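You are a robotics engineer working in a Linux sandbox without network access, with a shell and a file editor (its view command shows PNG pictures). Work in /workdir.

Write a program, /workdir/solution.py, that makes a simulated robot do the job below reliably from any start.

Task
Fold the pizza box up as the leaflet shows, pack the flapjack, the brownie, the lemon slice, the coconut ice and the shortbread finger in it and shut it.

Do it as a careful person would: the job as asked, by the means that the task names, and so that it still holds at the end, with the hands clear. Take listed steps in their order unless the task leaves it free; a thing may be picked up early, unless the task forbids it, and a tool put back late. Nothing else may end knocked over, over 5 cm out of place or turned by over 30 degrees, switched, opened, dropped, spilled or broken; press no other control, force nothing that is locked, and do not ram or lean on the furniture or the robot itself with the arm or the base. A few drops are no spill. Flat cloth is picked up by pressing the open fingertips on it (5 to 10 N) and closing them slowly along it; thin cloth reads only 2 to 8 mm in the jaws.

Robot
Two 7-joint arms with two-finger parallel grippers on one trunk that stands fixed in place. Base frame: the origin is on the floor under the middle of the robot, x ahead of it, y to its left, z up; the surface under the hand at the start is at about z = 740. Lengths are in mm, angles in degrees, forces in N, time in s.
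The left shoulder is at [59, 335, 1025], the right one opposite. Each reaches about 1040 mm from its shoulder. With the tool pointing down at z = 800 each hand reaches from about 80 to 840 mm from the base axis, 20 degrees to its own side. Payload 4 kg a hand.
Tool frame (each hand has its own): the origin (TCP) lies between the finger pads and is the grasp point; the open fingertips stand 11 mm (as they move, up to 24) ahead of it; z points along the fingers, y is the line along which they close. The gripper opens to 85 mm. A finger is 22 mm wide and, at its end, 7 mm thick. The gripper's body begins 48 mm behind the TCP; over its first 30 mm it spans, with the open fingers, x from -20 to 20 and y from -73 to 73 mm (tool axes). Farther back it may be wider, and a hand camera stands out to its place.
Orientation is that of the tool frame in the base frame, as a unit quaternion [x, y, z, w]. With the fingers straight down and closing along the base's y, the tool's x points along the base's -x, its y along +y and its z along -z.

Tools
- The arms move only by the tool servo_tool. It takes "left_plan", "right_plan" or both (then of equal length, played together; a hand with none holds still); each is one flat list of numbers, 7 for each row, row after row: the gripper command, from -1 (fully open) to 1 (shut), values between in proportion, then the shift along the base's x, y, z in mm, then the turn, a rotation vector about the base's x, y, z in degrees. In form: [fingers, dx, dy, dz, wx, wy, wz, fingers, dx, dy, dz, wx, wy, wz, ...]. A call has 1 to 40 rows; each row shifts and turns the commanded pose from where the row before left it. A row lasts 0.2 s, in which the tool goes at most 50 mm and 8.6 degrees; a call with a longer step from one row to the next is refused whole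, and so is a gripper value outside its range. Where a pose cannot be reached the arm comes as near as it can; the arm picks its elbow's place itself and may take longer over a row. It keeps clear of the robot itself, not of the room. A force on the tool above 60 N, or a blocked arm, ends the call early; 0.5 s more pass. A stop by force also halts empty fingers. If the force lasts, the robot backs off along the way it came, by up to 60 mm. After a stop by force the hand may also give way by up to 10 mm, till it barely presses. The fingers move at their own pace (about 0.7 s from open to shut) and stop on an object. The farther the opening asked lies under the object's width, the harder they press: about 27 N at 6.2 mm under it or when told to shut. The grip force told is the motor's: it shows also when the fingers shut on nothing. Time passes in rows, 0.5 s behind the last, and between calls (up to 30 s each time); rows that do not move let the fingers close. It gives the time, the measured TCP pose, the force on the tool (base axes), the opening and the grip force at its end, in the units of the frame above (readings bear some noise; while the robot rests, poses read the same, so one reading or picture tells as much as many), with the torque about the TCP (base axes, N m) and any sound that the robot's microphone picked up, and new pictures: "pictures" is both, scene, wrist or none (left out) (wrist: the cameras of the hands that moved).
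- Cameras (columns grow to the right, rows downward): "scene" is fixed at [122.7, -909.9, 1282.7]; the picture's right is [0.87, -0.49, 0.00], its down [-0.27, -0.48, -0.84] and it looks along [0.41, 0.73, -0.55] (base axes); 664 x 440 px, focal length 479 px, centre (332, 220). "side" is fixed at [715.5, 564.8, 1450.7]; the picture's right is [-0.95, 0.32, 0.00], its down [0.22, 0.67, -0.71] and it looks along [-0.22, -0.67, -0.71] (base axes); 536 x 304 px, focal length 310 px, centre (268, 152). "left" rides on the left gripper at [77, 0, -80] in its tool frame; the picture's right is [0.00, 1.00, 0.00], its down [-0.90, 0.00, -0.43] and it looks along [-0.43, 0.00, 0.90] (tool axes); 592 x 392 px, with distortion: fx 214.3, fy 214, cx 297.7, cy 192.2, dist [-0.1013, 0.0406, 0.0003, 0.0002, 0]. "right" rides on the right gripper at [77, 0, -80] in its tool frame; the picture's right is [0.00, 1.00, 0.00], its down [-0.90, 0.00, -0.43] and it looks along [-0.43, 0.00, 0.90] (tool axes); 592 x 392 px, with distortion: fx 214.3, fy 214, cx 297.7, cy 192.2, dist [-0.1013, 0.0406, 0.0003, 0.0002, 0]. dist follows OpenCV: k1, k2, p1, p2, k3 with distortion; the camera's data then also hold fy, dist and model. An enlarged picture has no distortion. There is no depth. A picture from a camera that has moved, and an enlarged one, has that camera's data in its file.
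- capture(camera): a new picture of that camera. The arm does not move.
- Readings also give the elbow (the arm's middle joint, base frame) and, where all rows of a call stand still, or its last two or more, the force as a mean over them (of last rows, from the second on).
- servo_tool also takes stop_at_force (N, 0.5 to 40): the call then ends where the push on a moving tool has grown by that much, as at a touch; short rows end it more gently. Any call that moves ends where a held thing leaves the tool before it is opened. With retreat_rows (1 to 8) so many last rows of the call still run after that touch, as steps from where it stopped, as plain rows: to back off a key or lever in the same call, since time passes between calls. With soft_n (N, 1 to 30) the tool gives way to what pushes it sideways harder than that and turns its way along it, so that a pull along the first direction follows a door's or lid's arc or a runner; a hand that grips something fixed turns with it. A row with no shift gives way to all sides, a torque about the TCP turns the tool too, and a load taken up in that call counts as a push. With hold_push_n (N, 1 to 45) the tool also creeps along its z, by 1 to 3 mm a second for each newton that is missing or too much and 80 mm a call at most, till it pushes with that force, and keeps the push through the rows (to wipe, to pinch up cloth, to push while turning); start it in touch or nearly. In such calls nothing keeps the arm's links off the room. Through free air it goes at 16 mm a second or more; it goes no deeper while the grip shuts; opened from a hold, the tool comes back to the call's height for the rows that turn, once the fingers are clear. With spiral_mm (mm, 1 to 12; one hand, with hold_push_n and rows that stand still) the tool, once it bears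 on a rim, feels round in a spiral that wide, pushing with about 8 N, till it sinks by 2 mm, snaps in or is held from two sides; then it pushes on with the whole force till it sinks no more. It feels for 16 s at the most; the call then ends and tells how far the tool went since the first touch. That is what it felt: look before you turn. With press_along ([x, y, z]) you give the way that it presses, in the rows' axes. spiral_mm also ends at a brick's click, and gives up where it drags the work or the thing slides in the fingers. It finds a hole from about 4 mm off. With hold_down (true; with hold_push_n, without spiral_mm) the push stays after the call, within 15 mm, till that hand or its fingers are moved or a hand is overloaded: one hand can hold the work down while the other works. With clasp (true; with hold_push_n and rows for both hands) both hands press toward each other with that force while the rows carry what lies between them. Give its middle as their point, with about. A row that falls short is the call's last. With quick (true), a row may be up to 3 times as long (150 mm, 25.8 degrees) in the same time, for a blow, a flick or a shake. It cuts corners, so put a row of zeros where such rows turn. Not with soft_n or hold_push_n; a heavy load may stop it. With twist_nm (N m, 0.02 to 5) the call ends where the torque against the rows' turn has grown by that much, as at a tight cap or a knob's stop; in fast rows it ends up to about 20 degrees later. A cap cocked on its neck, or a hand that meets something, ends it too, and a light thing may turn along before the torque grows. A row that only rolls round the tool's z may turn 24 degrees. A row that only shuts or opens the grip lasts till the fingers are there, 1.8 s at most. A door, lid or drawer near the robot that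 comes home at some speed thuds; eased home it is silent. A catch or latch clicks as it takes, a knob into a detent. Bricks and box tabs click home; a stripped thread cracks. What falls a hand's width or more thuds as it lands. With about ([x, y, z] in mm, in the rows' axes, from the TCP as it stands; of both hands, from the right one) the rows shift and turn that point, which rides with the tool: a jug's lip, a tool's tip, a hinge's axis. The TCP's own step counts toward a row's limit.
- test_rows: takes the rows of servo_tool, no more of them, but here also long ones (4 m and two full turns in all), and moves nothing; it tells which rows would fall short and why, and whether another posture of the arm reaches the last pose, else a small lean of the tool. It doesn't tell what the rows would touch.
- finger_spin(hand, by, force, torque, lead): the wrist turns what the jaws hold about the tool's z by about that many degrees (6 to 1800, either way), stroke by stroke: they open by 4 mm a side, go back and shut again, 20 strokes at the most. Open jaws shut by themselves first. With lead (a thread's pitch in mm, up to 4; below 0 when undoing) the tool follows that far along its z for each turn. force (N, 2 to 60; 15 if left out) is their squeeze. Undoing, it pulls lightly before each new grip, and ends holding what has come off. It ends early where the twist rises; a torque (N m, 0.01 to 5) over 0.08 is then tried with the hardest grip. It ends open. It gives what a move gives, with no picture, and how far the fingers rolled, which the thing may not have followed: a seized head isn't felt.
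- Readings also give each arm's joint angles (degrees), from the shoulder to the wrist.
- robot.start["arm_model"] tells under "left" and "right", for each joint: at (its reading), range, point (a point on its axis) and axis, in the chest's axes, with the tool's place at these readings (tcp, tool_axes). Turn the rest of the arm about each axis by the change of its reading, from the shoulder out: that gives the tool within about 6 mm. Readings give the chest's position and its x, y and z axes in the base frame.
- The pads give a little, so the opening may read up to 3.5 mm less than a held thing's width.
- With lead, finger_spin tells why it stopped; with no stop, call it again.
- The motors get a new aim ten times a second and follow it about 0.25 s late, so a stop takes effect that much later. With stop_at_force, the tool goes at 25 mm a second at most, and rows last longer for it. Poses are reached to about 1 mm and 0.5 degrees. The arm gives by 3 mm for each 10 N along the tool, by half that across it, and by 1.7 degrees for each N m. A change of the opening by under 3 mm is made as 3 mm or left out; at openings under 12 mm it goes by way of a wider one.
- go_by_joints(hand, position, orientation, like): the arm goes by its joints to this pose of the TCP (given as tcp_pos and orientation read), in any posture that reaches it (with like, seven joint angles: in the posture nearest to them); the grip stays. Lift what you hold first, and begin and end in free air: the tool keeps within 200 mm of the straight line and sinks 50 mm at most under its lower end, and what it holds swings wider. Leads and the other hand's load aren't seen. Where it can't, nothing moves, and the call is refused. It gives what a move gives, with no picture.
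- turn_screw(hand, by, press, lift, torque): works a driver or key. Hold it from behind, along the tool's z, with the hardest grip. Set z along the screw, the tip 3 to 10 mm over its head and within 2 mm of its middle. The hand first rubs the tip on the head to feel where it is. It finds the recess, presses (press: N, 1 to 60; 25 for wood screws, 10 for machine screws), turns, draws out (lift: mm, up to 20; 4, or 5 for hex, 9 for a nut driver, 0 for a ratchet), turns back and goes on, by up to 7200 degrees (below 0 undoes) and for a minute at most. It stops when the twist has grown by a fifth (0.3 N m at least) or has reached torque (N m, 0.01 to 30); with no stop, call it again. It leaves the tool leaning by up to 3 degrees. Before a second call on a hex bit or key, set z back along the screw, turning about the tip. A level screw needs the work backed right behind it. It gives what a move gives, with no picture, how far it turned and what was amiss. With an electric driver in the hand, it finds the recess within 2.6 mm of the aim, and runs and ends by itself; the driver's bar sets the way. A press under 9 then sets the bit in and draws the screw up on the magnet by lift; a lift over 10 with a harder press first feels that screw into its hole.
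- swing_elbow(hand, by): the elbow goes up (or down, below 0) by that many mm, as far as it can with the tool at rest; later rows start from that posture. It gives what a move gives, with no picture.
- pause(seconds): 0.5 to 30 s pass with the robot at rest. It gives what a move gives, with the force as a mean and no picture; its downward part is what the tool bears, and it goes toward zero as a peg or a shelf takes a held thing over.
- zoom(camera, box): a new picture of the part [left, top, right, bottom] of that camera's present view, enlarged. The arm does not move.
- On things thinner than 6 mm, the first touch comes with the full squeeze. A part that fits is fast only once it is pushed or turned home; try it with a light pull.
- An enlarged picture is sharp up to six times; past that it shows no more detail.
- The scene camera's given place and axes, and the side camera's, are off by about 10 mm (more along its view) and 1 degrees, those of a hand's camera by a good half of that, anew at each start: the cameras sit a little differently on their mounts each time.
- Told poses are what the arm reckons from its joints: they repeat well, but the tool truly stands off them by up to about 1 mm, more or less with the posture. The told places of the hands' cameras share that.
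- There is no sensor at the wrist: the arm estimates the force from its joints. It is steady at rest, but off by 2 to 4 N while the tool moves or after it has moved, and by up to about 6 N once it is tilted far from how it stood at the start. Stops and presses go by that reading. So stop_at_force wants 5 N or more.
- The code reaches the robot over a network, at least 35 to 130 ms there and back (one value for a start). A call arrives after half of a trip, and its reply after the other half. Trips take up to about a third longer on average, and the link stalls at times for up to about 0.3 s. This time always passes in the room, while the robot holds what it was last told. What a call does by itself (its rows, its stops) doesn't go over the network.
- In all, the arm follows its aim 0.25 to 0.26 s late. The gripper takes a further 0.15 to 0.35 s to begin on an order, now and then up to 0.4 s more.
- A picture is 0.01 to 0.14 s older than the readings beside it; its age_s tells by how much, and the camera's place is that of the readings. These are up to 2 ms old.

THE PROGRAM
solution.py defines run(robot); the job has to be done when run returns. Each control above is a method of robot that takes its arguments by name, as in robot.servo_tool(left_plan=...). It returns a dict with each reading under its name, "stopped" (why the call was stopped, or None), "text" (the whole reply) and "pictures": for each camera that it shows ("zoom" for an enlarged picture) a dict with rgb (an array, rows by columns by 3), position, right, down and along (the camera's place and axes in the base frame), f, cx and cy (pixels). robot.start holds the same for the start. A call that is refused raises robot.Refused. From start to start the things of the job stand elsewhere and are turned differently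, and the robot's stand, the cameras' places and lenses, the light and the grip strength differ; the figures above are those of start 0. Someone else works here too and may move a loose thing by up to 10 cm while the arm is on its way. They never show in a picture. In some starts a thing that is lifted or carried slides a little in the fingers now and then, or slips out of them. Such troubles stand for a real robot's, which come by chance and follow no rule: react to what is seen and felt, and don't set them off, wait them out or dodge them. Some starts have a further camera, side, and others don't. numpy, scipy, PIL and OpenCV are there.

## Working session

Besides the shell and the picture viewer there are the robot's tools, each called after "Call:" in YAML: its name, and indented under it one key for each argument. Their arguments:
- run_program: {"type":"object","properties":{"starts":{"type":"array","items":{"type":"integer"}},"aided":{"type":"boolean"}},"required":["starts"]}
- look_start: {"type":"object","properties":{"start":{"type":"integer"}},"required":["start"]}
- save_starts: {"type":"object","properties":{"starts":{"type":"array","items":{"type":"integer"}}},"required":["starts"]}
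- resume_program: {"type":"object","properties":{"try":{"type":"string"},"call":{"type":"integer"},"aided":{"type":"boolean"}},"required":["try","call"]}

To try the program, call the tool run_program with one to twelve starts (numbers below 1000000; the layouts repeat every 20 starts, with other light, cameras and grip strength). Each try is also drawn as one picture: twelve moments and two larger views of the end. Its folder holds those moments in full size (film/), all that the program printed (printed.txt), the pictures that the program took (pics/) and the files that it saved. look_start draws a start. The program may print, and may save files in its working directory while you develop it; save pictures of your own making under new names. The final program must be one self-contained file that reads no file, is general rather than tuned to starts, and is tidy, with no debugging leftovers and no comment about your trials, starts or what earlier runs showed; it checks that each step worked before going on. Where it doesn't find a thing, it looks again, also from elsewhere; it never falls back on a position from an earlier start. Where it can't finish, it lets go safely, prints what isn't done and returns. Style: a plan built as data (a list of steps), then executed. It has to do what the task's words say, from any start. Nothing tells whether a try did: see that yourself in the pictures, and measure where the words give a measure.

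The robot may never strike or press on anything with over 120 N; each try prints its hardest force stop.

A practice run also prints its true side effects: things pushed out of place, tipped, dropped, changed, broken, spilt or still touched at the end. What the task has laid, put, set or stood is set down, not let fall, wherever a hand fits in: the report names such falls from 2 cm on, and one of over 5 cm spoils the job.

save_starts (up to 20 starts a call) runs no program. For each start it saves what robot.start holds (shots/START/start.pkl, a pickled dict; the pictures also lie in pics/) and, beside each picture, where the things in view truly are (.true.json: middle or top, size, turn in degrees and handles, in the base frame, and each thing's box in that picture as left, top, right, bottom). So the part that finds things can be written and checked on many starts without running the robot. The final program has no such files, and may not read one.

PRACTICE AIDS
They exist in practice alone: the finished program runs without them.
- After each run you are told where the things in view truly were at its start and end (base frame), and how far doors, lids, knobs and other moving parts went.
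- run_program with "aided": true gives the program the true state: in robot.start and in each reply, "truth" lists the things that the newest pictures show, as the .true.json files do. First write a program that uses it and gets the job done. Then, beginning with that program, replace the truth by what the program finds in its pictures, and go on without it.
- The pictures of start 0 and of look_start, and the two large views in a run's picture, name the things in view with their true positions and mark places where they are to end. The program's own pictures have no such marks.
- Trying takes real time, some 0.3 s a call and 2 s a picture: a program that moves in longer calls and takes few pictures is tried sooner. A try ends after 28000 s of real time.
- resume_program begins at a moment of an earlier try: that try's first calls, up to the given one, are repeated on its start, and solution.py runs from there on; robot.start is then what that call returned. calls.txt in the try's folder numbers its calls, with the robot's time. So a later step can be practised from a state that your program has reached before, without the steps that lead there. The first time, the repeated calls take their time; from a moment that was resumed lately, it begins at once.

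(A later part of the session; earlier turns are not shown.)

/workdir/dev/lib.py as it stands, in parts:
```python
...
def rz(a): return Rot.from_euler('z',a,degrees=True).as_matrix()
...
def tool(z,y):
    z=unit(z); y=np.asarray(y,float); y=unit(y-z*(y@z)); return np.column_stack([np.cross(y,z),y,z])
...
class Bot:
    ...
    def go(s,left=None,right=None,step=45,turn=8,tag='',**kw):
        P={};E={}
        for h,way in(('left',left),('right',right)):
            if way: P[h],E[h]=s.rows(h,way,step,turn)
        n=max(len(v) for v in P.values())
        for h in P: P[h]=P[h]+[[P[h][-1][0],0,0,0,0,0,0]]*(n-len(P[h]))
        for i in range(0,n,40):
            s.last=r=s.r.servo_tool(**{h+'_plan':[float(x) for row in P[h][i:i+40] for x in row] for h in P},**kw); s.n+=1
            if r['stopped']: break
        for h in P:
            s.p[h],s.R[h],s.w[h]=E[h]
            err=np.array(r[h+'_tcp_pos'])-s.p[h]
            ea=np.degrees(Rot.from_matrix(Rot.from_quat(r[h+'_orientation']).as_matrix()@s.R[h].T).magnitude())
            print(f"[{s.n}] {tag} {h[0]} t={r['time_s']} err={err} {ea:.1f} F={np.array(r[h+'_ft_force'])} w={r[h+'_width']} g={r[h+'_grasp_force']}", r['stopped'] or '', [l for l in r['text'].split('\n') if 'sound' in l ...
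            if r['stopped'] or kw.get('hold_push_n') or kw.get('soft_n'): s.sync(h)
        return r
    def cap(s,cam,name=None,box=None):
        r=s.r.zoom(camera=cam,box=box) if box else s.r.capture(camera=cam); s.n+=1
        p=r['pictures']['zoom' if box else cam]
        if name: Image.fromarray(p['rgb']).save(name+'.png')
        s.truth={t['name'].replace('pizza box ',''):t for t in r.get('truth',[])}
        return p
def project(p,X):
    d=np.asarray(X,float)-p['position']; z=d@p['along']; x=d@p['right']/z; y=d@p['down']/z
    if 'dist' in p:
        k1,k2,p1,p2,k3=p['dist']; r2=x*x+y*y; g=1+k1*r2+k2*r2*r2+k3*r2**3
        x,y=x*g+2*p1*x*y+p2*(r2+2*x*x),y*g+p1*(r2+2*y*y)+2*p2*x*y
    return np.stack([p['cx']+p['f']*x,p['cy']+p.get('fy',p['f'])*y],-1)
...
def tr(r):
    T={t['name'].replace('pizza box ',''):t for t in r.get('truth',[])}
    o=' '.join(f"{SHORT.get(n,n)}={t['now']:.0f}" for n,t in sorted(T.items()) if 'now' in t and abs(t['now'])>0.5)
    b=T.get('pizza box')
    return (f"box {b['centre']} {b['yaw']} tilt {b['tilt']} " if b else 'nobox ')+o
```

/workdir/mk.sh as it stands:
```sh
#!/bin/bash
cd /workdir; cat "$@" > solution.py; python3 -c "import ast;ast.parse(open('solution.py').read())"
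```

Call:
run_program:
  starts: [2]
  aided: true

```text
start 2: the program ran to its end; ended at 18 s after 10 calls; force stops 0; side effects: wj box is still touched; picture: runs/004_start2/film.png
truly, at the start (base frame, mm): pizza box middle [432.0, -161.0, 741.0], turned 163.0 degrees; flapjack middle [315.0, 26.0, 749.0], turned -152.0 degrees; pizza box inside top [432.0, -162.0, 743.0], turned 163.0 degrees; brownie middle [492.0, 114.0, 750.0], turned 98.0 degrees; lemon slice middle [572.0, 176.0, 750.0], turned 33.0 degrees; coconut ice middle [593.0, 68.0, 750.0], turned 129.0 degrees; shortbread finger middle [375.0, 211.0, 748.0], turned 78.0 degrees; pizza box left side middle [543.0, -194.0, 741.0], turned to 0.0 degrees (shut 90.0, open 0.0); pizza box left front ear middle [578.0, -76.0, 741.0], turned to -0.0 degrees (shut 90.0, open 0.0); pizza box front wall middle [467.0, -45.0, 741.0], turned to -0.0 degrees (shut 90.0, open 0.0); box leaflet middle [770.0, -198.0, 873.0], turned -86.0 degrees; pizza box wall top middle [474.0, -19.0, 741.0], turned to -0.0 degrees (shut 90.0, open 0.0); pizza box left back ear middle [509.0, -309.0, 741.0], turned to 0.0 degrees (shut 90.0, open 0.0); pizza box inner wall middle [482.0, 7.0, 741.0], turned to 0.0 degrees (shut 90.0, open 0.0); pizza box back wall middle [398.0, -277.0, 741.0], turned to -0.0 degrees (shut 90.0, open 0.0); pizza box right side middle [321.0, -128.0, 741.0], turned to 0.0 degrees (shut 90.0, open 0.0)
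truly, at the end (base frame, mm): pizza box middle [432.0, -161.0, 742.0], turned 163.0 degrees; flapjack middle [315.0, 26.0, 749.0], turned -152.0 degrees; pizza box inside top [432.0, -162.0, 743.0], turned 163.0 degrees; brownie middle [492.0, 114.0, 750.0], turned 98.0 degrees; lemon slice middle [572.0, 176.0, 750.0], turned 33.0 degrees; coconut ice middle [593.0, 68.0, 750.0], turned 129.0 degrees; shortbread finger middle [375.0, 211.0, 748.0], turned 78.0 degrees; pizza box right side middle [321.0, -128.0, 742.0], turned to 0.0 degrees (shut 90.0, open 0.0); pizza box front wall middle [467.0, -45.0, 742.0], turned to 0.0 degrees (shut 90.0, open 0.0); pizza box wall top middle [474.0, -19.0, 742.0], turned to -0.0 degrees (shut 90.0, open 0.0); pizza box right back ear middle [287.0, -243.0, 742.0], turned to 0.0 degrees (shut 90.0, open 0.0); pizza box inner wall middle [482.0, 7.0, 742.0], turned to -0.0 degrees (shut 90.0, open 0.0); pizza box left side middle [543.0, -194.0, 742.0], turned to 0.0 degrees (shut 90.0, open 0.0); pizza box left front ear middle [578.0, -76.0, 742.0], turned to 0.0 degrees (shut 90.0, open 0.0); pizza box right front ear middle [356.0, -11.0, 742.0], turned to 0.0 degrees (shut 90.0, open 0.0); pizza box back wall middle [398.0, -277.0, 741.0], turned to -0.0 degrees (shut 90.0, open 0.0)
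truly, parts that move: pizza box left side turns from 90 (shut) to 0 (open) degrees: 0 at the start, 0 to 0 on the way, 0 at the end; pizza box left front ear turns from 90 (shut) to 0 (open) degrees: -0 at the start, -0 to -0 on the way, 0 at the end; pizza box front wall turns from 90 (shut) to 0 (open) degrees: -0 at the start, -0 to -0 on the way, 0 at the end; pizza box wall top turns from 90 (shut) to 0 (open) degrees: -0 at the start, -0 to -0 on the way, -0 at the end; pizza box left back ear turns from 90 (shut) to 0 (open) degrees: 0 at the start, 0 to 0 on the way, 0 at the end; pizza box inner wall turns from 90 (shut) to 0 (open) degrees: 0 at the start, 0 to 0 on the way, -0 at the end; pizza box back wall turns from 90 (shut) to 0 (open) degrees: -0 at the start, -0 to -0 on the way, -0 at the end; pizza box right side turns from 90 (shut) to 0 (open) degrees: 0 at the start, 0 to 0 on the way, 0 at the end
[1]  r t=2.4 err=[-0.4  0.8 -0.9] 0.4 F=[-1.4  0.4  0.2] w=85.2 g=0.1   box [432.0, -161.0, 741.0] 163.0 tilt 0 
[3]  r t=5.9 err=[ 0.   0.8 -0.5] 0.3 F=[-1.4  0.5  0. ] w=0.0 g=22.0   box [432.0, -161.0, 741.0] 163.0 tilt 0 
[5]  r t=9.2 err=[ 0.2  0.4 -0.6] 0.3 F=[-0.9  0.4 -0.8] w=0.0 g=21.5   box [432.0, -161.0, 741.0] 163.0 tilt 0 
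[7]  l t=12.7 err=[0.2 0.1 1. ] 0.4 F=[ 0.1  0.3 -0.9] w=0.0 g=21.5   
[7]  r t=12.7 err=[ 0.2 -0.3 -0.4] 0.4 F=[-0.8  1.2 -0.7] w=0.0 g=22.3   box [432.0, -161.0, 741.0] 163.0 tilt 0 
[8]  l t=15.9 err=[0.1 0.5 3.8] 0.4 F=[0.5 0.5 0.4] w=0.0 g=21.6 stopped in row 2 (left hand): the force on the tool changed by as much as was asked; the commanded pose now lies on the row's line, as far along as the tool got  box [432.0, -161.0, 741.0] 163.0 tilt 0 
[ 449.6 -103.3  765.7]
[9]  r t=18.3 err=[-0.1  0.1  5.8] 0.4 F=[-2.3 -0.1  1.9] w=0.0 g=21.8 stopped in row 1 (right hand): the force on the tool changed by as much as was asked; the commanded pose now lies on the row's line, as far along as the tool got  box [432.0, -161.0, 741.0] 163.0 tilt 0 
[ 270.1 -142.8  763.8]
time_s: 18.3
left_tcp_pos: [449.5, -103.2, 765.8]
left_orientation: [0.143, 0.968, -0.205, -0.031]
left_ft_force: [0.3, 0.5, -0.4]
left_torque: [0.08, 0.1, 0.01]
left_width: 0.0
left_grasp_force: 21.2
left_joint angles: [15.3, 58.0, -37.4, 88.0, 15.5, 33.0, 149.1]
left_elbow: [404.0, 243.0, 1250.9]
right_tcp_pos: [270.1, -142.8, 763.8]
right_orientation: [0.149, 0.989, -0.001, -0.003]
right_ft_force: [-2.3, -0.1, 1.9]
right_torque: [-0.07, -0.38, -0.2]
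right_width: 0.0
right_grasp_force: 21.8
right_joint angles: [18.2, 36.7, -31.3, 136.1, 58.0, 21.3, 62.5]
right_elbow: [298.0, -258.0, 1364.0]
right joints allow a turn about the tool's z of: [360.0, -130.0]
chest position: [-0.1, 0.2, 1024.8]
chest axes: [[1.0, 0.0, 0.0], [0.0, 1.0, 0.0], [0.0, 0.0, 1.0]]
stopped in row 1 (right hand): the force on the tool changed by as much as was asked; the commanded pose now lies on the row's line, as far along as the tool got
```

```bash
cd /workdir; cat > mont.py <<'E'
import sys,glob,os
from PIL import Image,ImageDraw
# usage: mont.py cols scale files...
cols=int(sys.argv[1]); sc=float(sys.argv[2]); fs=sys.argv[3:]
ims=[Image.open(f).convert('RGB') for f in fs]
w=int(max(i.size[0] for i in ims)*sc); h=int(max(i.size[1] for i in ims)*sc)
M=Image.new('RGB',(w*cols,h*((len(ims)+cols-1)//cols)))
for i,(m,f) in enumerate(zip(ims,fs)):
    m=m.resize((int(m.size[0]*sc),int(m.size[1]*sc)),Image.LANCZOS); ImageDraw.Draw(m).text((3,3),os.path.basename(f)[:-4],fill=(255,255,0))
    M.paste(m,((i%cols)*w,(i//cols)*h))
M.save('/workdir/m.png')
E
python3 mont.py 2 1 runs/004_start2/g?.png runs/004_start2/h0.png; python3 -c "
from PIL import Image; print(Image.open('runs/004_start2/film.png').size, Image.open('runs/004_start2/film/11_18s.png').size)"
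```

```text
(1280, 1000) (640, 400)
```

View /workdir/m.png

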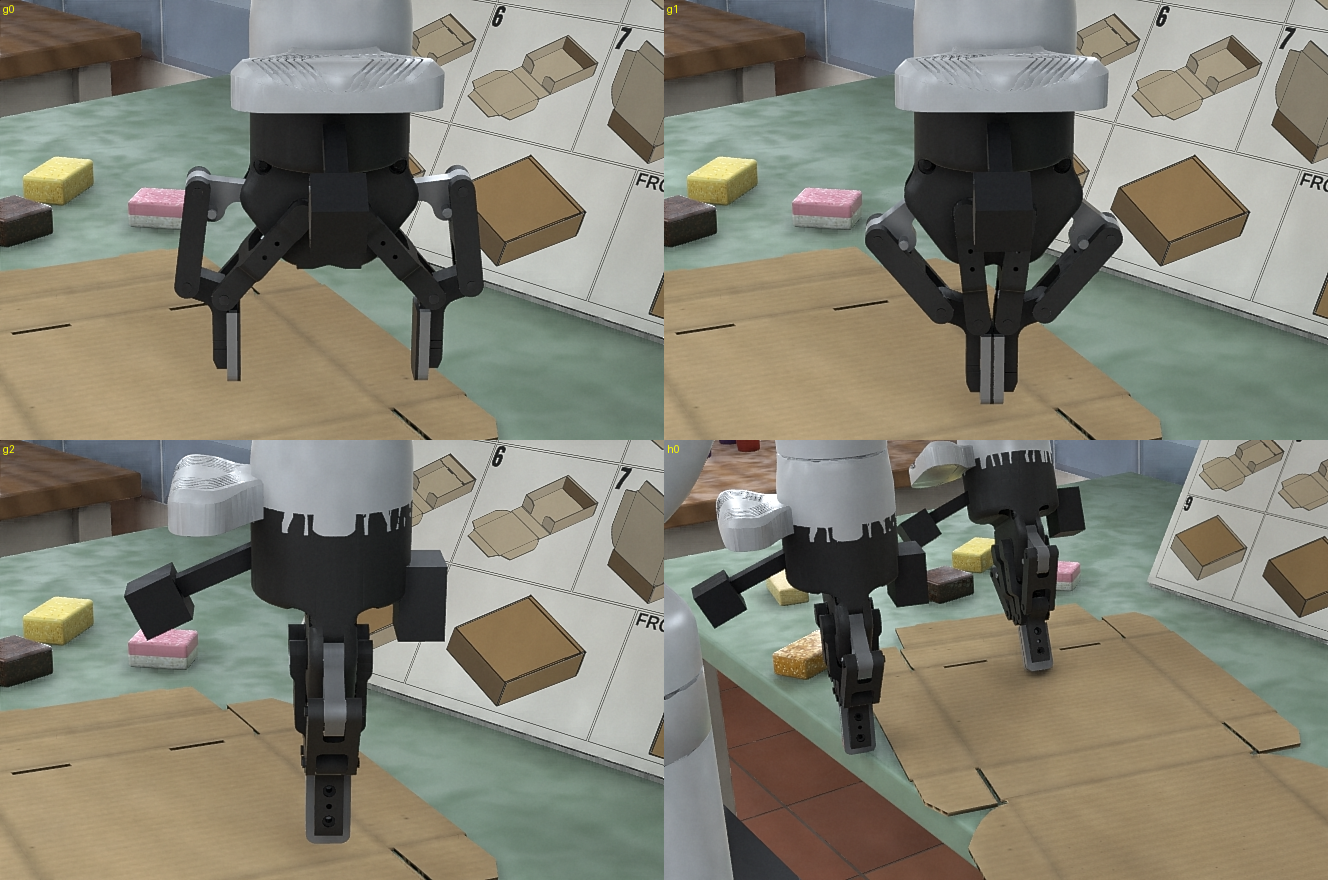

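```bash
cd /workdir; cat > dev/common.py <<'E'
class X(Bot):
    def __init__(s,robot):
        Bot.__init__(s,robot); s.scene=robot.start['pictures'].get('scene'); s.frame()
    def frame(s):
        T={t['name']:t for t in s.last['truth']}.get('pizza box')
        if T is None:
            s.last=s.r.capture(camera='scene'); s.n+=1
            T={t['name']:t for t in s.last['truth']}.get('pizza box')
        if T is None:
            s.last=s.r.capture(camera='side'); s.n+=1
            T={t['name']:t for t in s.last['truth']}.get('pizza box')
        s.c=np.array(T['centre']); s.c[2]=740; s.B=rz(T['yaw'])
    def W(s,x,y,z): return s.c+s.B@[x,y,z]
    def T(s,z,y): return s.B@tool(z,y)
    def tip(s,P,R,w=None,n=1,off=(0,0,24)): return (s.W(*P)-R@np.array(off,float),R,w,n)
    def loc(s,h,off=(0,0,24)): return s.B.T@(np.array(s.last[h+'_tcp_pos'])+Rot.from_quat(s.last[h+'_orientation']).as_matrix()@np.array(off,float)-s.c)
    def shot(s,n,P=(0,0,30),r=170,cam='scene'):
        key='v'+cam
        if not hasattr(s,key): setattr(s,key,s.r.start['pictures'].get(cam) or s.cap(cam))
        v=getattr(s,key); H,Wd=v['rgb'].shape[:2]
        X=s.W(*P); u=project(v,X); r=min(r*v['f']/((X-v['position'])@v['along']),Wd/2); q=r*H/Wd
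        x=np.clip(u[0],r,Wd-r); y=np.clip(u[1],q,H-q)
        s.cap(cam,n,[float(x-r),float(y-q),float(x+r),float(y+q)])
E
cat > dev/e3.py <<'E'
def run(robot):
    b=X(robot)
    RL=b.T([0,0.55,-1],[1,0,0])
    RL=b.T([0.2,0.55,-1],[0,-1,0])
    RR=b.T([0,0,-1],[0,-1,0])
    b.go(left=[b.tip((0,-50,30),RL,0)],right=[b.tip((160,30,30),RR,0)])
    b.go(left=[b.tip((0,-50,5),RL,0)],right=[b.tip((156,30,0.8),RR,0)])
    b.go(left=[(None,None,0,5)],hold_push_n=15,hold_down=True,press_along=[0,0,-1])
    b.go(right=[b.tip((145,30,0.8),RR,0)],stop_at_force=5)
    x=b.loc('right'); print(x)
    L=x[0]-11-91.5; print(L)
    L=48
    for a in (5,10,20,30,45,60):
        b.go(right=[b.tip((91.5+11+L*np.cos(np.radians(a)),30,max(1,L*np.sin(np.radians(a))-10)),RR,0,2)],tag=str(a))
    b.shot('a0')
    for xx in (125,115,104,95,85,75):
        b.go(right=[b.tip((xx,30,32),RR,0,2)],tag=str(xx))
        b.go(right=[b.tip((xx+25,30,32),RR,0,2)],tag='back')
    b.shot('a1')
    for i in range(3):
        r=robot.pause(seconds=10); print(tr(r))
E
./mk.sh dev/lib.py dev/common.py dev/e3.py
```

```text
(no output)
```

Call:
run_program:
  starts: [14]
  aided: true

```text
start 14: the program ran to its end; ended at 56 s after 27 calls; force stops 0; side effects: wj box is still touched; picture: runs/005_start14/film.png
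truly, at the start (base frame, mm): pizza box middle [538.0, -176.0, 741.0], turned 156.0 degrees; flapjack middle [542.0, 126.0, 749.0], turned 30.0 degrees; pizza box inside top [537.0, -178.0, 743.0], turned 156.0 degrees; brownie middle [400.0, 29.0, 750.0], turned 32.0 degrees; lemon slice middle [660.0, 71.0, 750.0], turned 120.0 degrees; coconut ice middle [396.0, 157.0, 750.0], turned -68.0 degrees; shortbread finger middle [646.0, 167.0, 748.0], turned -131.0 degrees; pizza box right side middle [433.0, -129.0, 741.0], turned to 0.0 degrees (shut 90.0, open 0.0); pizza box back wall middle [488.0, -286.0, 741.0], turned to -0.0 degrees (shut 90.0, open 0.0); pizza box left side middle [643.0, -224.0, 741.0], turned to 0.0 degrees (shut 90.0, open 0.0); pizza box front wall middle [588.0, -67.0, 741.0], turned to -0.0 degrees (shut 90.0, open 0.0); pizza box right back ear middle [383.0, -238.0, 741.0], turned to 0.0 degrees (shut 90.0, open 0.0); pizza box wall top middle [599.0, -42.0, 741.0], turned to -0.0 degrees (shut 90.0, open 0.0); pizza box right front ear middle [483.0, -17.0, 741.0], turned to -0.0 degrees (shut 90.0, open 0.0); pizza box left back ear middle [593.0, -334.0, 741.0], turned to 0.0 degrees (shut 90.0, open 0.0); pizza box inner wall middle [610.0, -17.0, 741.0], turned to 0.0 degrees (shut 90.0, open 0.0)
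truly, at the end (base frame, mm): pizza box middle [540.0, -178.0, 741.0], turned 156.0 degrees; flapjack middle [542.0, 126.0, 749.0], turned 30.0 degrees; pizza box inside top [540.0, -179.0, 743.0], turned 156.0 degrees; brownie middle [400.0, 29.0, 750.0], turned 32.0 degrees; lemon slice middle [660.0, 71.0, 750.0], turned 120.0 degrees; coconut ice middle [396.0, 157.0, 750.0], turned -68.0 degrees; shortbread finger middle [646.0, 167.0, 748.0], turned -131.0 degrees; pizza box front wall middle [590.0, -68.0, 742.0], turned to 0.0 degrees (shut 90.0, open 0.0); pizza box right side middle [435.0, -130.0, 741.0], turned to 0.0 degrees (shut 90.0, open 0.0); pizza box wall top middle [601.0, -43.0, 742.0], turned to -0.0 degrees (shut 90.0, open 0.0); pizza box right back ear middle [386.0, -240.0, 742.0], turned to 0.0 degrees (shut 90.0, open 0.0); pizza box inner wall middle [612.0, -18.0, 742.0], turned to -0.0 degrees (shut 90.0, open 0.0); pizza box left front ear middle [696.0, -113.0, 742.0], turned to 0.0 degrees (shut 90.0, open 0.0); pizza box left side middle [646.0, -225.0, 742.0], turned to 0.0 degrees (shut 90.0, open 0.0); pizza box right front ear middle [485.0, -19.0, 742.0], turned to 0.0 degrees (shut 90.0, open 0.0); pizza box back wall middle [491.0, -288.0, 741.0], turned to 0.0 degrees (shut 90.0, open 0.0)
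truly, parts that move: pizza box right side turns from 90 (shut) to 0 (open) degrees: 0 at the start, 0 to 0 on the way, 0 at the end; pizza box back wall turns from 90 (shut) to 0 (open) degrees: -0 at the start, -0 to -0 on the way, 0 at the end; pizza box left side turns from 90 (shut) to 0 (open) degrees: 0 at the start, 0 to 0 on the way, 0 at the end; pizza box front wall turns from 90 (shut) to 0 (open) degrees: -0 at the start, -0 to -0 on the way, 0 at the end; pizza box right back ear turns from 90 (shut) to 0 (open) degrees: 0 at the start, 0 to 0 on the way, 0 at the end; pizza box wall top turns from 90 (shut) to 0 (open) degrees: -0 at the start, -0 to -0 on the way, -0 at the end; pizza box right front ear turns from 90 (shut) to 0 (open) degrees: -0 at the start, -0 to -0 on the way, 0 at the end; pizza box left back ear turns from 90 (shut) to 0 (open) degrees: 0 at the start, 0 to 0 on the way, 0 at the end
0.1] 0.2 F=[ 0.2  0.3 -1.3] w=0.0 g=30.4 stopped in row 1 (right hand): the force on the tool changed by as much as was asked; the commanded pose now lies on the row's line, as far along as the tool got  box [540.0, -178.0, 741.0] 156.0 tilt 0 
[148.8  30.3   0.9]
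46.28272274235516
[5] 5 r t=7.4 err=[0.1 0.2 0.3] 0.2 F=[ 0.3 -0.4 -1.4] w=0.0 g=30.6   box [540.0, -178.0, 741.0] 156.0 tilt 0 
[6] 10 r t=8.4 err=[-0.3  0.4  0.3] 0.2 F=[ 0.2 -0.3 -1.3] w=0.0 g=30.5   box [540.0, -178.0, 741.0] 156.0 tilt 0 
[7] 20 r t=9.4 err=[0.  0.1 0.5] 0.3 F=[ 0.6 -0.4 -1. ] w=0.0 g=30.4   box [540.0, -178.0, 741.0] 156.0 tilt 0 
[8] 30 r t=10.4 err=[ 0.3 -0.2  0.4] 0.3 F=[-0.2 -0.1 -0.1] w=0.0 g=30.7   box [540.0, -178.0, 741.0] 156.0 tilt 0 
[9] 45 r t=11.3 err=[-0.1  0.   0.7] 0.3 F=[0.7 1.  0. ] w=0.0 g=31.2   box [540.0, -178.0, 741.0] 156.0 tilt 0 
[10] 60 r t=12.3 err=[0.3 0.1 0.9] 0.3 F=[ 0.6  0.9 -0.3] w=0.0 g=30.5   box [540.0, -178.0, 741.0] 156.0 tilt 0 
[12] 125 r t=13.6 err=[-0.4  0.6  0.3] 0.3 F=[ 0.4  0.9 -0.3] w=0.0 g=30.5   box [540.0, -178.0, 741.0] 156.0 tilt 0 
[13] back r t=14.6 err=[-0.3  0.3  0.4] 0.3 F=[ 1.2 -0.5 -0.2] w=0.0 g=30.0   box [540.0, -178.0, 741.0] 156.0 tilt 0 
[14] 115 r t=15.6 err=[-0.1 -0.1  0.7] 0.2 F=[ 0.4 -1.  -0.8] w=0.0 g=30.8   box [540.0, -178.0, 741.0] 156.0 tilt 0 
[15] back r t=16.6 err=[-0.5 -0.2  0.4] 0.2 F=[-0.1 -0.6 -0.8] w=0.0 g=30.4   box [540.0, -178.0, 741.0] 156.0 tilt 0 
[16] 104 r t=17.5 err=[0.3 0.9 0.1] 0.3 F=[ 0.5  1.1 -0.1] w=0.0 g=31.2   box [540.0, -178.0, 741.0] 156.0 tilt 0 
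[17] back r t=18.5 err=[ 0.3 -0.1  0.6] 0.3 F=[ 1.   1.  -0.4] w=0.0 g=30.9   box [540.0, -178.0, 741.0] 156.0 tilt 0 
[18] 95 r t=19.5 err=[-0.1  0.1 -0.3] 0.3 F=[ 0.4  0.8 -0.5] w=0.0 g=30.7   box [540.0, -178.0, 741.0] 156.0 tilt 0 
[19] back r t=20.5 err=[-0.4  0.1  0.2] 0.3 F=[ 1.1 -0.4 -0.4] w=0.0 g=30.1   box [540.0, -178.0, 741.0] 156.0 tilt 0 
[20] 85 r t=21.4 err=[-0.1  0.1 -0.2] 0.3 F=[ 1.5  0.3 -0.3] w=0.0 g=30.1   box [540.0, -178.0, 741.0] 156.0 tilt 0 
[21] back r t=22.4 err=[-0.3  0.1  0.2] 0.3 F=[ 1.8 -0.1 -0.2] w=0.0 g=30.3   box [540.0, -178.0, 741.0] 156.0 tilt 0 
[22] 75 r t=23.4 err=[ 0.4 -0.1 -0.1] 0.3 F=[ 2.3  0.3 -0.3] w=0.0 g=30.2   box [540.0, -178.0, 741.0] 156.0 tilt 0 
[23] back r t=24.4 err=[0.1 0.  0.8] 0.3 F=[ 1.1 -0.2  0.5] w=0.0 g=30.9   box [540.0, -178.0, 741.0] 156.0 tilt 0 
box [540.0, -178.0, 741.0] 156.0 tilt 0 
box [540.0, -178.0, 741.0] 156.0 tilt 0 
box [540.0, -178.0, 741.0] 156.0 tilt 0
```

```bash
cd /workdir; head -8 runs/005_start14/printed.txt | cut -c1-250; python3 mont.py 2 0.8 runs/005_start14/a?.png
```

```text
[1]  l t=2.7 err=[-0.2  0.1 -0. ] 0.4 F=[-1.9 -1.6  0.2] w=0.0 g=31.0   
[1]  r t=2.7 err=[ 0.1 -0.7  0.2] 0.3 F=[ 1.4  0.4 -0.4] w=0.0 g=30.5   box [538.0, -176.0, 741.0] 156.0 tilt 0 
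[2]  l t=3.5 err=[ 0.6 -0.2  1.4] 0.1 F=[-2.  -2.   3.1] w=0.0 g=31.1   
[2]  r t=3.5 err=[ 0.  -0.2  0.1] 0.2 F=[ 1.  -0.6 -0.2] w=0.0 g=30.7   box [539.0, -177.0, 741.0] 155.0 tilt 0 
[3]  l t=5.1 err=[ 0.7 -0.1  0.3] 0.5 F=[-4.9  2.3 15.2] w=0.0 g=31.1   box [539.0, -177.0, 741.0] 155.0 tilt 0 
[4]  r t=6.4 err=[-3.6  1.2  0.1] 0.2 F=[ 0.2  0.3 -1.3] w=0.0 g=30.4 stopped in row 1 (right hand): the force on the tool changed by as much as was asked; the commanded pose now lies on the row's line, as far along as the tool got  box [540.0, -178.
[148.8  30.3   0.9]
46.28272274235516
```

View /workdir/m.png

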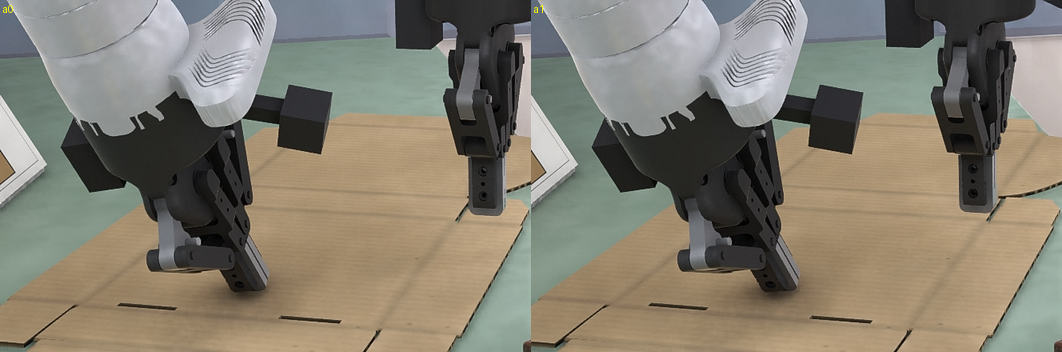

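```bash
cd /workdir; python3 - <<'E'
s=open('dev/lib.py').read()
i=s.index('            print(f"[{s.n}]'); j=s.index('\n',i)
s=s[:i]+'''            F=np.array(r[h+'_ft_force']); F=s.B.T@F if hasattr(s,'B') else F
            snd=[l[:110] for l in r['text'].split('\\n') if 'sound' in l or 'short' in l or 'heard' in l] if h==list(P)[-1] else ''
            log(f"[{s.n}] {tag} {h[0]} e={np.linalg.norm(err):.1f}/{ea:.0f} F={F} w={r[h+'_width']:.0f}", ('STOP '+r['stopped'][:70]) if r['stopped'] and 'as much as' not in r['stopped'] else ('touch' if r['stopped'] else ''), snd or '', tr(r) if h==list(P)[-1] else '')'''+s[j:]
s=s.replace('''(f"box {b['centre']} {b['yaw']} tilt {b['tilt']} " if b''','''(f"box {b['centre'][0]:.0f},{b['centre'][1]:.0f},{b['centre'][2]:.0f}/{b['yaw']:.0f}/{b['tilt']} " if b''')
s+='''
def log(*a):
    with open('log.txt','a') as f: print(*a,file=f)
'''
open('dev/lib.py','w').write(s)
E
cat > last.sh <<'E'
#!/bin/bash
ls -d /workdir/runs/* | sort | tail -${1:-1} | head -1
E
chmod +x last.sh
cat > dev/e3.py <<'E'
def run(robot):
    b=X(robot)
    RL=b.T([0.2,0.55,-1],[0,-1,0])
    RR=b.T([0,0,-1],[0,-1,0])
    b.go(left=[b.tip((0,-50,30),RL,0)],right=[b.tip((160,30,30),RR,0)])
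    b.go(left=[b.tip((0,-50,9),RL,0)],right=[b.tip((158,30,0.8),RR,0)])
    b.go(left=[(None,None,0,5)],hold_push_n=25,hold_down=True,press_along=[0,0,-1])
    for name,R,w,off in (('side',RR,0,(-11,0,24)),('pad',b.T([-0.1,0,-1],[1,0,0]),60,(0,30,18)),('corner',b.T([-0.2,0,-1],[0,-1,0]),0,(-11,0,24))):
        b.frame()
        b.go(right=[b.tip((148,30,30),R,w,5,off),b.tip((146,30,8),R,w,1,off)])
        b.go(right=[b.tip((146,30,-5),R,w,1,off)],stop_at_force=5)
        z=b.loc('right',off)[2]+0.3; log(name,z)
        b.go(right=[b.tip((146,30,z),R,w,1,off)])
        for x in (141,140,139,138):
            b.go(right=[b.tip((x,30,z),R,w,2,off)],tag=str(x))
        for dz in (2,4,8,14):
            b.go(right=[b.tip((138-dz*0.3,30,z+dz),R,w,2,off)],tag='dz'+str(dz))
        b.shot(name,(120,30,10),80)
        b.go(right=[b.tip((150,30,30),R,w,2,off)])
E
./mk.sh dev/lib.py dev/common.py dev/e3.py
```

```text
(no output)
```

Call:
run_program:
  starts: [14]
  aided: true

```text
start 14: the program ran to its end; ended at 47 s after 42 calls; force stops 0; side effects: wj box is still touched; picture: runs/006_start14/film.png
truly, at the start (base frame, mm): pizza box middle [538.0, -176.0, 741.0], turned 156.0 degrees; flapjack middle [542.0, 126.0, 749.0], turned 30.0 degrees; pizza box inside top [537.0, -178.0, 743.0], turned 156.0 degrees; brownie middle [400.0, 29.0, 750.0], turned 32.0 degrees; lemon slice middle [660.0, 71.0, 750.0], turned 120.0 degrees; coconut ice middle [396.0, 157.0, 750.0], turned -68.0 degrees; shortbread finger middle [646.0, 167.0, 748.0], turned -131.0 degrees; pizza box right side middle [433.0, -129.0, 741.0], turned to 0.0 degrees (shut 90.0, open 0.0); pizza box back wall middle [488.0, -286.0, 741.0], turned to -0.0 degrees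 (shut 90.0, open 0.0); pizza box left side middle [643.0, -224.0, 741.0], turned to 0.0 degrees (shut 90.0, open 0.0); pizza box front wall middle [588.0, -67.0, 741.0], turned to -0.0 degrees (shut 90.0, open 0.0); pizza box right back ear middle [383.0, -238.0, 741.0], turned to 0.0 degrees (shut 90.0, open 0.0); pizza box wall top middle [599.0, -42.0, 741.0], turned to -0.0 degrees (shut 90.0, open 0.0); pizza box right front ear middle [483.0, -17.0, 741.0], turned to -0.0 degrees (shut 90.0, open 0.0); pizza box left back ear middle [593.0, -334.0, 741.0], turned to 0.0 degrees (shut 90.0, open 0.0); pizza box inner wall middle [610.0, -17.0, 741.0], turned to 0.0 degrees (shut 90.0, open 0.0)
truly, at the end (base frame, mm): pizza box middle [541.0, -179.0, 741.0], turned 156.0 degrees; flapjack middle [542.0, 126.0, 749.0], turned 30.0 degrees; pizza box inside top [540.0, -180.0, 743.0], turned 156.0 degrees; brownie middle [400.0, 29.0, 750.0], turned 32.0 degrees; lemon slice middle [660.0, 71.0, 750.0], turned 120.0 degrees; coconut ice middle [396.0, 157.0, 750.0], turned -68.0 degrees; shortbread finger middle [646.0, 167.0, 748.0], turned -131.0 degrees; pizza box front wall middle [590.0, -68.0, 742.0], turned to 0.0 degrees (shut 90.0, open 0.0); pizza box right side middle [435.0, -131.0, 742.0], turned to 0.5 degrees (shut 90.0, open 0.0); pizza box wall top middle [601.0, -43.0, 742.0], turned to -0.0 degrees (shut 90.0, open 0.0); pizza box right back ear middle [386.0, -241.0, 742.0], turned to 0.0 degrees (shut 90.0, open 0.0); pizza box inner wall middle [612.0, -19.0, 742.0], turned to -0.0 degrees (shut 90.0, open 0.0); pizza box left front ear middle [696.0, -114.0, 742.0], turned to 0.0 degrees (shut 90.0, open 0.0); pizza box left side middle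 [646.0, -226.0, 742.0], turned to 0.0 degrees (shut 90.0, open 0.0); pizza box right front ear middle [486.0, -20.0, 742.0], turned to 0.0 degrees (shut 90.0, open 0.0); pizza box back wall middle [491.0, -289.0, 741.0], turned to 0.0 degrees (shut 90.0, open 0.0)
truly, parts that move: pizza box right side turns from 90 (shut) to 0 (open) degrees: 0 at the start, 0 to 4.5 on the way, 0.5 at the end; pizza box back wall turns from 90 (shut) to 0 (open) degrees: -0 at the start, -0 to -0 on the way, 0 at the end; pizza box left side turns from 90 (shut) to 0 (open) degrees: 0 at the start, 0 to 0 on the way, 0 at the end; pizza box front wall turns from 90 (shut) to 0 (open) degrees: -0 at the start, -0 to -0 on the way, 0 at the end; pizza box right back ear turns from 90 (shut) to 0 (open) degrees: 0 at the start, 0 to 0 on the way, 0 at the end; pizza box wall top turns from 90 (shut) to 0 (open) degrees: -0 at the start, -0 to -0 on the way, -0 at the end; pizza box right front ear turns from 90 (shut) to 0 (open) degrees: -0 at the start, -0 to -0 on the way, 0 at the end; pizza box left back ear turns from 90 (shut) to 0 (open) degrees: 0 at the start, 0 to 0 on the way, 0 at the end
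```

```bash
cd /workdir; cat $(./last.sh)/log.txt
```

```text
[1]  l e=0.2/0 F=[1.1 2.2 0.2] w=0   
[1]  r e=0.7/0 F=[-1.1 -0.9 -0.4] w=0   box 538,-176,741/156/0 
[2]  l e=1.0/0 F=[1.6 2.  1.1] w=0   
[2]  r e=0.8/0 F=[-1.  -0.  -0.4] w=0   box 538,-176,741/156/0 
[3]  l e=4.0/1 F=[ 9.8 -2.2 24.2] w=0   box 538,-177,741/155/0 
[4]  r e=0.7/0 F=[-0.9 -0.3 -0.4] w=0   box 538,-177,741/155/0 
[5]  r e=5.1/0 F=[-1.1 -0.5 -0.9] w=0 touch  box 538,-177,741/155/0 
side 0.317011159136473
[6]  r e=0.2/0 F=[-1.  -0.4 -1. ] w=0   box 538,-177,741/155/0 
[7] 141 r e=0.7/0 F=[-0.4 -0.5 -0.1] w=0   box 538,-177,741/155/0 
[8] 140 r e=0.3/0 F=[-0.7 -0.4 -0.3] w=0   box 538,-177,741/155/0 
[9] 139 r e=0.7/0 F=[ 0.2 -0.5  0.1] w=0   box 538,-177,741/155/0 
[10] 138 r e=0.5/0 F=[ 1.1  0.1 -0.3] w=0   box 539,-177,741/156/0 
[11] dz2 r e=1.3/0 F=[2.2 0.  0.1] w=0   box 539,-177,741/156/0 RS=1
[12] dz4 r e=0.9/0 F=[ 2.9 -0.4  0.2] w=0   box 540,-178,741/156/0 RS=2
[13] dz8 r e=1.2/0 F=[-0.9 -0.1  0. ] w=0   box 540,-178,741/156/0 RS=1
[14] dz14 r e=0.7/0 F=[-0.7  0.1  0. ] w=0   box 540,-178,741/156/0 RS=1
[16]  r e=1.4/0 F=[-1.3 -0.5 -0.2] w=0   box 540,-178,741/156/0 RS=1
[17]  r e=1.6/0 F=[-1.6  0.2 -0.4] w=60   box 540,-178,741/156/0 RS=1
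[18]  r e=6.7/0 F=[-1.9 -0.2 -0.1] w=60 touch  box 540,-178,741/156/0 RS=1
pad 1.9337569583026835
[19]  r e=0.3/0 F=[-1.5 -0.2  0. ] w=60   box 540,-178,741/156/0 RS=1
[20] 141 r e=1.0/0 F=[-1.6 -0.7 -0.1] w=60   box 540,-178,741/156/0 RS=1
[21] 140 r e=0.5/0 F=[-1.4 -0.6  0.2] w=60   box 540,-178,741/156/0 RS=1
[22] 139 r e=0.6/0 F=[-0.2 -0.2 -0.8] w=60   box 540,-178,741/156/0 RS=1
[23] 138 r e=1.2/0 F=[ 1.8  0.3 -1. ] w=60   box 540,-178,741/156/0 RS=1
[24] dz2 r e=1.8/0 F=[ 3.2  0.7 -1.6] w=60   box 540,-178,741/156/0 RS=2
[25] dz4 r e=2.3/0 F=[ 3.1  0.6 -2.4] w=60   box 540,-178,741/156/0 RS=4
[26] dz8 r e=1.6/0 F=[-1.8 -1.4 -0.9] w=60   box 541,-179,741/156/0 
[27] dz14 r e=1.1/0 F=[-1.9 -1.4 -0.8] w=60   box 541,-179,741/156/0 
[29]  r e=0.8/0 F=[-0.8 -0.8 -1. ] w=60   box 541,-179,741/156/0 
[30]  r e=0.9/1 F=[-0.3 -0.3 -0.4] w=0   box 541,-179,741/156/0 
[31]  r e=9.3/0 F=[-1.  -0.1  0. ] w=0 touch  box 541,-179,741/156/0 
corner 4.699449171558444
[32]  r e=0.7/0 F=[-0.6 -0.6 -0.6] w=0   box 541,-179,741/156/0 
[33] 141 r e=0.7/0 F=[-0.6 -0.4 -0.8] w=0   box 541,-179,741/156/0 
[34] 140 r e=1.0/0 F=[-0.7  0.  -0.5] w=0   box 541,-179,741/156/0 
[35] 139 r e=1.1/0 F=[-0.9  0.4 -0.6] w=0   box 541,-179,741/156/0 
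[36] 138 r e=0.8/0 F=[-0.7  0.3 -0.7] w=0   box 541,-179,741/156/0 
[37] dz2 r e=1.1/0 F=[-0.8  0.2 -0.5] w=0   box 541,-179,741/156/0 
[38] dz4 r e=1.2/0 F=[-1.1  0.4 -0.1] w=0   box 541,-179,741/156/0 
[39] dz8 r e=0.9/0 F=[-0.5  0.1 -0.2] w=0   box 541,-179,741/156/0 
[40] dz14 r e=1.1/0 F=[-0.5 -0.2 -1. ] w=0   box 541,-179,741/156/0 
[42]  r e=0.8/0 F=[-1.3 -1.2 -0.8] w=0   box 541,-179,741/156/0 
```

```bash
cd /workdir; cat > dev/e3.py <<'E'
def run(robot):
    b=X(robot)
    RL=b.T([0.2,0.55,-1],[0,-1,0])
    RR=b.T([0,0,-1],[0,-1,0])
    b.go(left=[b.tip((0,-50,30),RL,0)],right=[b.tip((160,30,30),RR,0)])
    b.go(left=[b.tip((0,-50,9),RL,0)],right=[b.tip((158,30,0.8),RR,0)])
    b.go(left=[(None,None,0,5)],hold_push_n=25,hold_down=True,press_along=[0,0,-1])
    off=(-11,0,24); R=RR; w=0
    for pre in (4,6,8):
        b.frame()
        b.go(right=[b.tip((146,30,30),R,w,2,off),b.tip((146,30,0),R,w,2,off)])
        b.go(right=[b.tip((140-pre,30,0),R,w,2,off)],tag='pre%d'%pre)
        b.go(right=[b.tip((91.5-pre+48.5*np.cos(np.radians(a)),30,48.5*np.sin(np.radians(a))*.85),R,w,1,off) for a in (5,12,20)])
        b.shot('p%d'%pre,(120,30,10),80)
        if {t['name']:t for t in b.last['truth']}['pizza box right side']['now']>12: break
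    for a in (30,45,60):
        b.go(right=[b.tip((91.5-2+48.5*np.cos(np.radians(a)),30,48.5*np.sin(np.radians(a))-10),R,w,1,off)],tag=str(a))
    for xx in (114,104,93,84,74,64,54):
        b.go(right=[b.tip((xx,30,32),RR,0,2,off)],tag=str(xx))
        b.go(right=[b.tip((xx+25,30,32),RR,0,2,off)],tag='back')
    b.shot('a1')
    for i in range(3):
        r=robot.pause(seconds=10); log(tr(r))
E
./mk.sh dev/lib.py dev/common.py dev/e3.py
```

```text
(no output)
```

Call:
run_program:
  starts: [14]
  aided: true

```text
start 14: the program ran to its end; ended at 67 s after 36 calls; force stops 0; side effects: wj box is still touched; picture: runs/007_start14/film.png
truly, at the start (base frame, mm): pizza box middle [538.0, -176.0, 741.0], turned 156.0 degrees; flapjack middle [542.0, 126.0, 749.0], turned 30.0 degrees; pizza box inside top [537.0, -178.0, 743.0], turned 156.0 degrees; brownie middle [400.0, 29.0, 750.0], turned 32.0 degrees; lemon slice middle [660.0, 71.0, 750.0], turned 120.0 degrees; coconut ice middle [396.0, 157.0, 750.0], turned -68.0 degrees; shortbread finger middle [646.0, 167.0, 748.0], turned -131.0 degrees; pizza box right side middle [433.0, -129.0, 741.0], turned to 0.0 degrees (shut 90.0, open 0.0); pizza box back wall middle [488.0, -286.0, 741.0], turned to -0.0 degrees (shut 90.0, open 0.0); pizza box left side middle [643.0, -224.0, 741.0], turned to 0.0 degrees (shut 90.0, open 0.0); pizza box front wall middle [588.0, -67.0, 741.0], turned to -0.0 degrees (shut 90.0, open 0.0); pizza box right back ear middle [383.0, -238.0, 741.0], turned to 0.0 degrees (shut 90.0, open 0.0); pizza box wall top middle [599.0, -42.0, 741.0], turned to -0.0 degrees (shut 90.0, open 0.0); pizza box right front ear middle [483.0, -17.0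, 741.0], turned to -0.0 degrees (shut 90.0, open 0.0); pizza box left back ear middle [593.0, -334.0, 741.0], turned to 0.0 degrees (shut 90.0, open 0.0); pizza box inner wall middle [610.0, -17.0, 741.0], turned to 0.0 degrees (shut 90.0, open 0.0)
truly, at the end (base frame, mm): pizza box middle [545.0, -181.0, 741.0], turned 157.0 degrees; flapjack middle [542.0, 126.0, 749.0], turned 30.0 degrees; pizza box inside top [544.0, -182.0, 743.0], turned 157.0 degrees; brownie middle [400.0, 29.0, 750.0], turned 32.0 degrees; lemon slice middle [660.0, 71.0, 750.0], turned 120.0 degrees; coconut ice middle [396.0, 157.0, 750.0], turned -68.0 degrees; shortbread finger middle [646.0, 167.0, 748.0], turned -131.0 degrees; pizza box front wall middle [592.0, -69.0, 742.0], turned to 0.0 degrees (shut 90.0, open 0.0); pizza box right side middle [438.0, -136.0, 742.0], turned to 0.6 degrees (shut 90.0, open 0.0); pizza box wall top middle [602.0, -44.0, 742.0], turned to -0.0 degrees (shut 90.0, open 0.0); pizza box right back ear middle [392.0, -247.0, 742.0], turned to 0.0 degrees (shut 90.0, open 0.0); pizza box inner wall middle [613.0, -19.0, 742.0], turned to -0.0 degrees (shut 90.0, open 0.0); pizza box left front ear middle [699.0, -113.0, 742.0], turned to 0.0 degrees (shut 90.0, open 0.0); pizza box left side middle [651.0, -226.0, 742.0], turned to 0.0 degrees (shut 90.0, open 0.0); pizza box right front ear middle [486.0, -23.0, 742.0], turned to 0.0 degrees (shut 90.0, open 0.0); pizza box back wall middle [498.0, -292.0, 741.0], turned to 0.0 degrees (shut 90.0, open 0.0)
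truly, parts that move: pizza box right side turns from 90 (shut) to 0 (open) degrees: 0 at the start, 0 to 1.3 on the way, 0.6 at the end; pizza box back wall turns from 90 (shut) to 0 (open) degrees: -0 at the start, -0 to -0 on the way, 0 at the end; pizza box left side turns from 90 (shut) to 0 (open) degrees: 0 at the start, 0 to 0 on the way, 0 at the end; pizza box front wall turns from 90 (shut) to 0 (open) degrees: -0 at the start, -0 to -0 on the way, 0 at the end; pizza box right back ear turns from 90 (shut) to 0 (open) degrees: 0 at the start, 0 to 0 on the way, 0 at the end; pizza box wall top turns from 90 (shut) to 0 (open) degrees: -0 at the start, -0 to -0 on the way, -0 at the end; pizza box right front ear turns from 90 (shut) to 0 (open) degrees: -0 at the start, -0 to -0 on the way, 0 at the end; pizza box left back ear turns from 90 (shut) to 0 (open) degrees: 0 at the start, 0 to 0 on the way, 0 at the end
```

```bash
cd /workdir; cat $(./last.sh)/log.txt
```

```text
[1]  l e=0.2/0 F=[1.1 2.2 0.2] w=0   
[1]  r e=0.7/0 F=[-1.1 -0.9 -0.4] w=0   box 538,-176,741/156/0 
[2]  l e=1.0/0 F=[1.6 2.  1.1] w=0   
[2]  r e=0.8/0 F=[-1.  -0.  -0.4] w=0   box 538,-176,741/156/0 
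[3]  l e=4.0/1 F=[ 9.8 -2.2 24.2] w=0   box 538,-177,741/155/0 
[4]  r e=0.8/0 F=[ 0.2 -0.1 -0.4] w=0   box 538,-177,741/155/0 
[5] pre4 r e=1.7/0 F=[ 2.3  0.7 -0.3] w=0   box 539,-177,741/156/0 
[6]  r e=0.3/0 F=[-1.3  0.6 -0.4] w=0   box 540,-178,741/156/0 RS=1
[8]  r e=0.4/0 F=[-0.1 -0.1 -0.1] w=0   box 540,-178,741/156/0 RS=1
[9] pre6 r e=3.9/0 F=[ 6.5 -0.2  1. ] w=0   box 541,-179,741/156/0 
[10]  r e=0.3/0 F=[ 0.1 -1.5 -0.2] w=0   box 542,-179,741/156/0 RS=1
[12]  r e=0.8/0 F=[-0.1  0.2  0.2] w=0   box 542,-179,741/156/0 RS=1
[13] pre8 r e=4.7/0 F=[8.7 1.6 2.1] w=0   box 544,-180,741/157/0 
[14]  r e=0.7/0 F=[-0.3 -0.9  0.1] w=0   box 545,-181,741/157/0 RS=1
[16] 30 r e=1.5/0 F=[-0.2 -1.   0.2] w=0   box 545,-181,741/157/0 RS=1
[17] 45 r e=0.7/0 F=[ 0.1 -0.8 -0.4] w=0   box 545,-181,741/157/0 RS=1
[18] 60 r e=0.8/0 F=[-0.4 -0.1 -0.2] w=0   box 545,-181,741/157/0 RS=1
[19] 114 r e=0.9/0 F=[-0.4 -0.2 -0.3] w=0   box 545,-181,741/157/0 RS=1
[20] back r e=0.5/0 F=[-0.9 -0.9  0.3] w=0   box 545,-181,741/157/0 RS=1
[21] 104 r e=0.6/0 F=[-0.1 -0.9  0.9] w=0   box 545,-181,741/157/0 RS=1
[22] back r e=0.6/0 F=[-1.9 -1.3  0.1] w=0   box 545,-181,741/157/0 RS=1
[23] 93 r e=0.3/0 F=[-1.6 -1.5  0.2] w=0   box 545,-181,741/157/0 RS=1
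[24] back r e=0.9/0 F=[-0.7 -0.6  0.1] w=0   box 545,-181,741/157/0 RS=1
[25] 84 r e=0.5/0 F=[-0.5 -0.4  0.1] w=0   box 545,-181,741/157/0 RS=1
[26] back r e=0.7/0 F=[-0.8 -0.7 -0.9] w=0   box 545,-181,741/157/0 RS=1
[27] 74 r e=0.3/0 F=[-1.1 -1.2 -0.1] w=0   box 545,-181,741/157/0 RS=1
[28] back r e=1.0/0 F=[-1.9 -1.1 -0.2] w=0   box 545,-181,741/157/0 RS=1
[29] 64 r e=0.5/0 F=[-1.3 -0.9 -0.4] w=0   box 545,-181,741/157/0 RS=1
[30] back r e=0.5/0 F=[-1.  -0.2 -1.7] w=0   box 545,-181,741/157/0 RS=1
[31] 54 r e=1.0/0 F=[-0.8 -0.4  0.6] w=0   box 545,-181,741/157/0 RS=1
[32] back r e=0.9/0 F=[-0.9 -0.5 -0.7] w=0   box 545,-181,741/157/0 RS=1
box 545,-181,741/157/0 RS=1
box 545,-181,741/157/0 RS=1
box 545,-181,741/157/0 RS=1
```

```bash
cd /workdir; cat > dev/e3.py <<'E'
def ang(b,n): return {t['name']:t for t in b.last['truth']}['pizza box '+n]['now']
def run(robot):
    b=X(robot)
    RL=b.T([0.2,0.55,-1],[0,-1,0])
    RR=b.T([-0.15,0,-1],[1,0,0])
    b.go(left=[b.tip((0,-50,30),RL,0)],right=[b.tip((160,30,30),RR,60)])
    b.go(left=[b.tip((0,-50,9),RL,0)])
    b.go(left=[(None,None,0,5)],hold_push_n=25,hold_down=True,press_along=[0,0,-1])
    off=(0,30,20); w=60
    for tilt,pre in ((0.07,4),(0.07,7),(0.2,4),(0.2,7),(0.5,4),(0.5,7)):
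        R=b.T([-tilt,0,-1],[1,0,0])
        b.frame()
        b.go(right=[b.tip((146,30,30),R,w,2,off),b.tip((146,30,6),R,w,2,off)])
        b.go(right=[b.tip((146,30,-5),R,w,1,off)],stop_at_force=5)
        z=b.loc('right',off)[2]; log(tilt,pre,z)
        b.go(right=[b.tip((140-pre,30,z),R,w,3,off)],tag='pre%d'%pre)
        b.shot('q%d_%d'%(tilt*100,pre),(140,30,10),40)
        b.go(right=[b.tip((91.5-pre+48.5*np.cos(np.radians(a)),30,z+48.5*np.sin(np.radians(a))),R,w,1,off) for a in (3,8,15,25)])
        if ang(b,'right side')>12: break
    b.shot('p',(120,30,10),80)
    if ang(b,'right side')<12: return
    for a in (35,45,60):
        b.go(right=[b.tip((91.5-2+48.5*np.cos(np.radians(a)),30,48.5*np.sin(np.radians(a))-6),R,w,1,off)],tag=str(a))
    for xx in (104,93,84,74,64):
        b.go(right=[b.tip((xx,30,32),R,w,2,off)],tag=str(xx))
        b.go(right=[b.tip((xx+25,30,32),R,w,2,off)],tag='back')
    b.shot('a1')
    for i in range(3):
        r=robot.pause(seconds=10); log(tr(r))
E
./mk.sh dev/lib.py dev/common.py dev/e3.py
```

```text
(no output)
```

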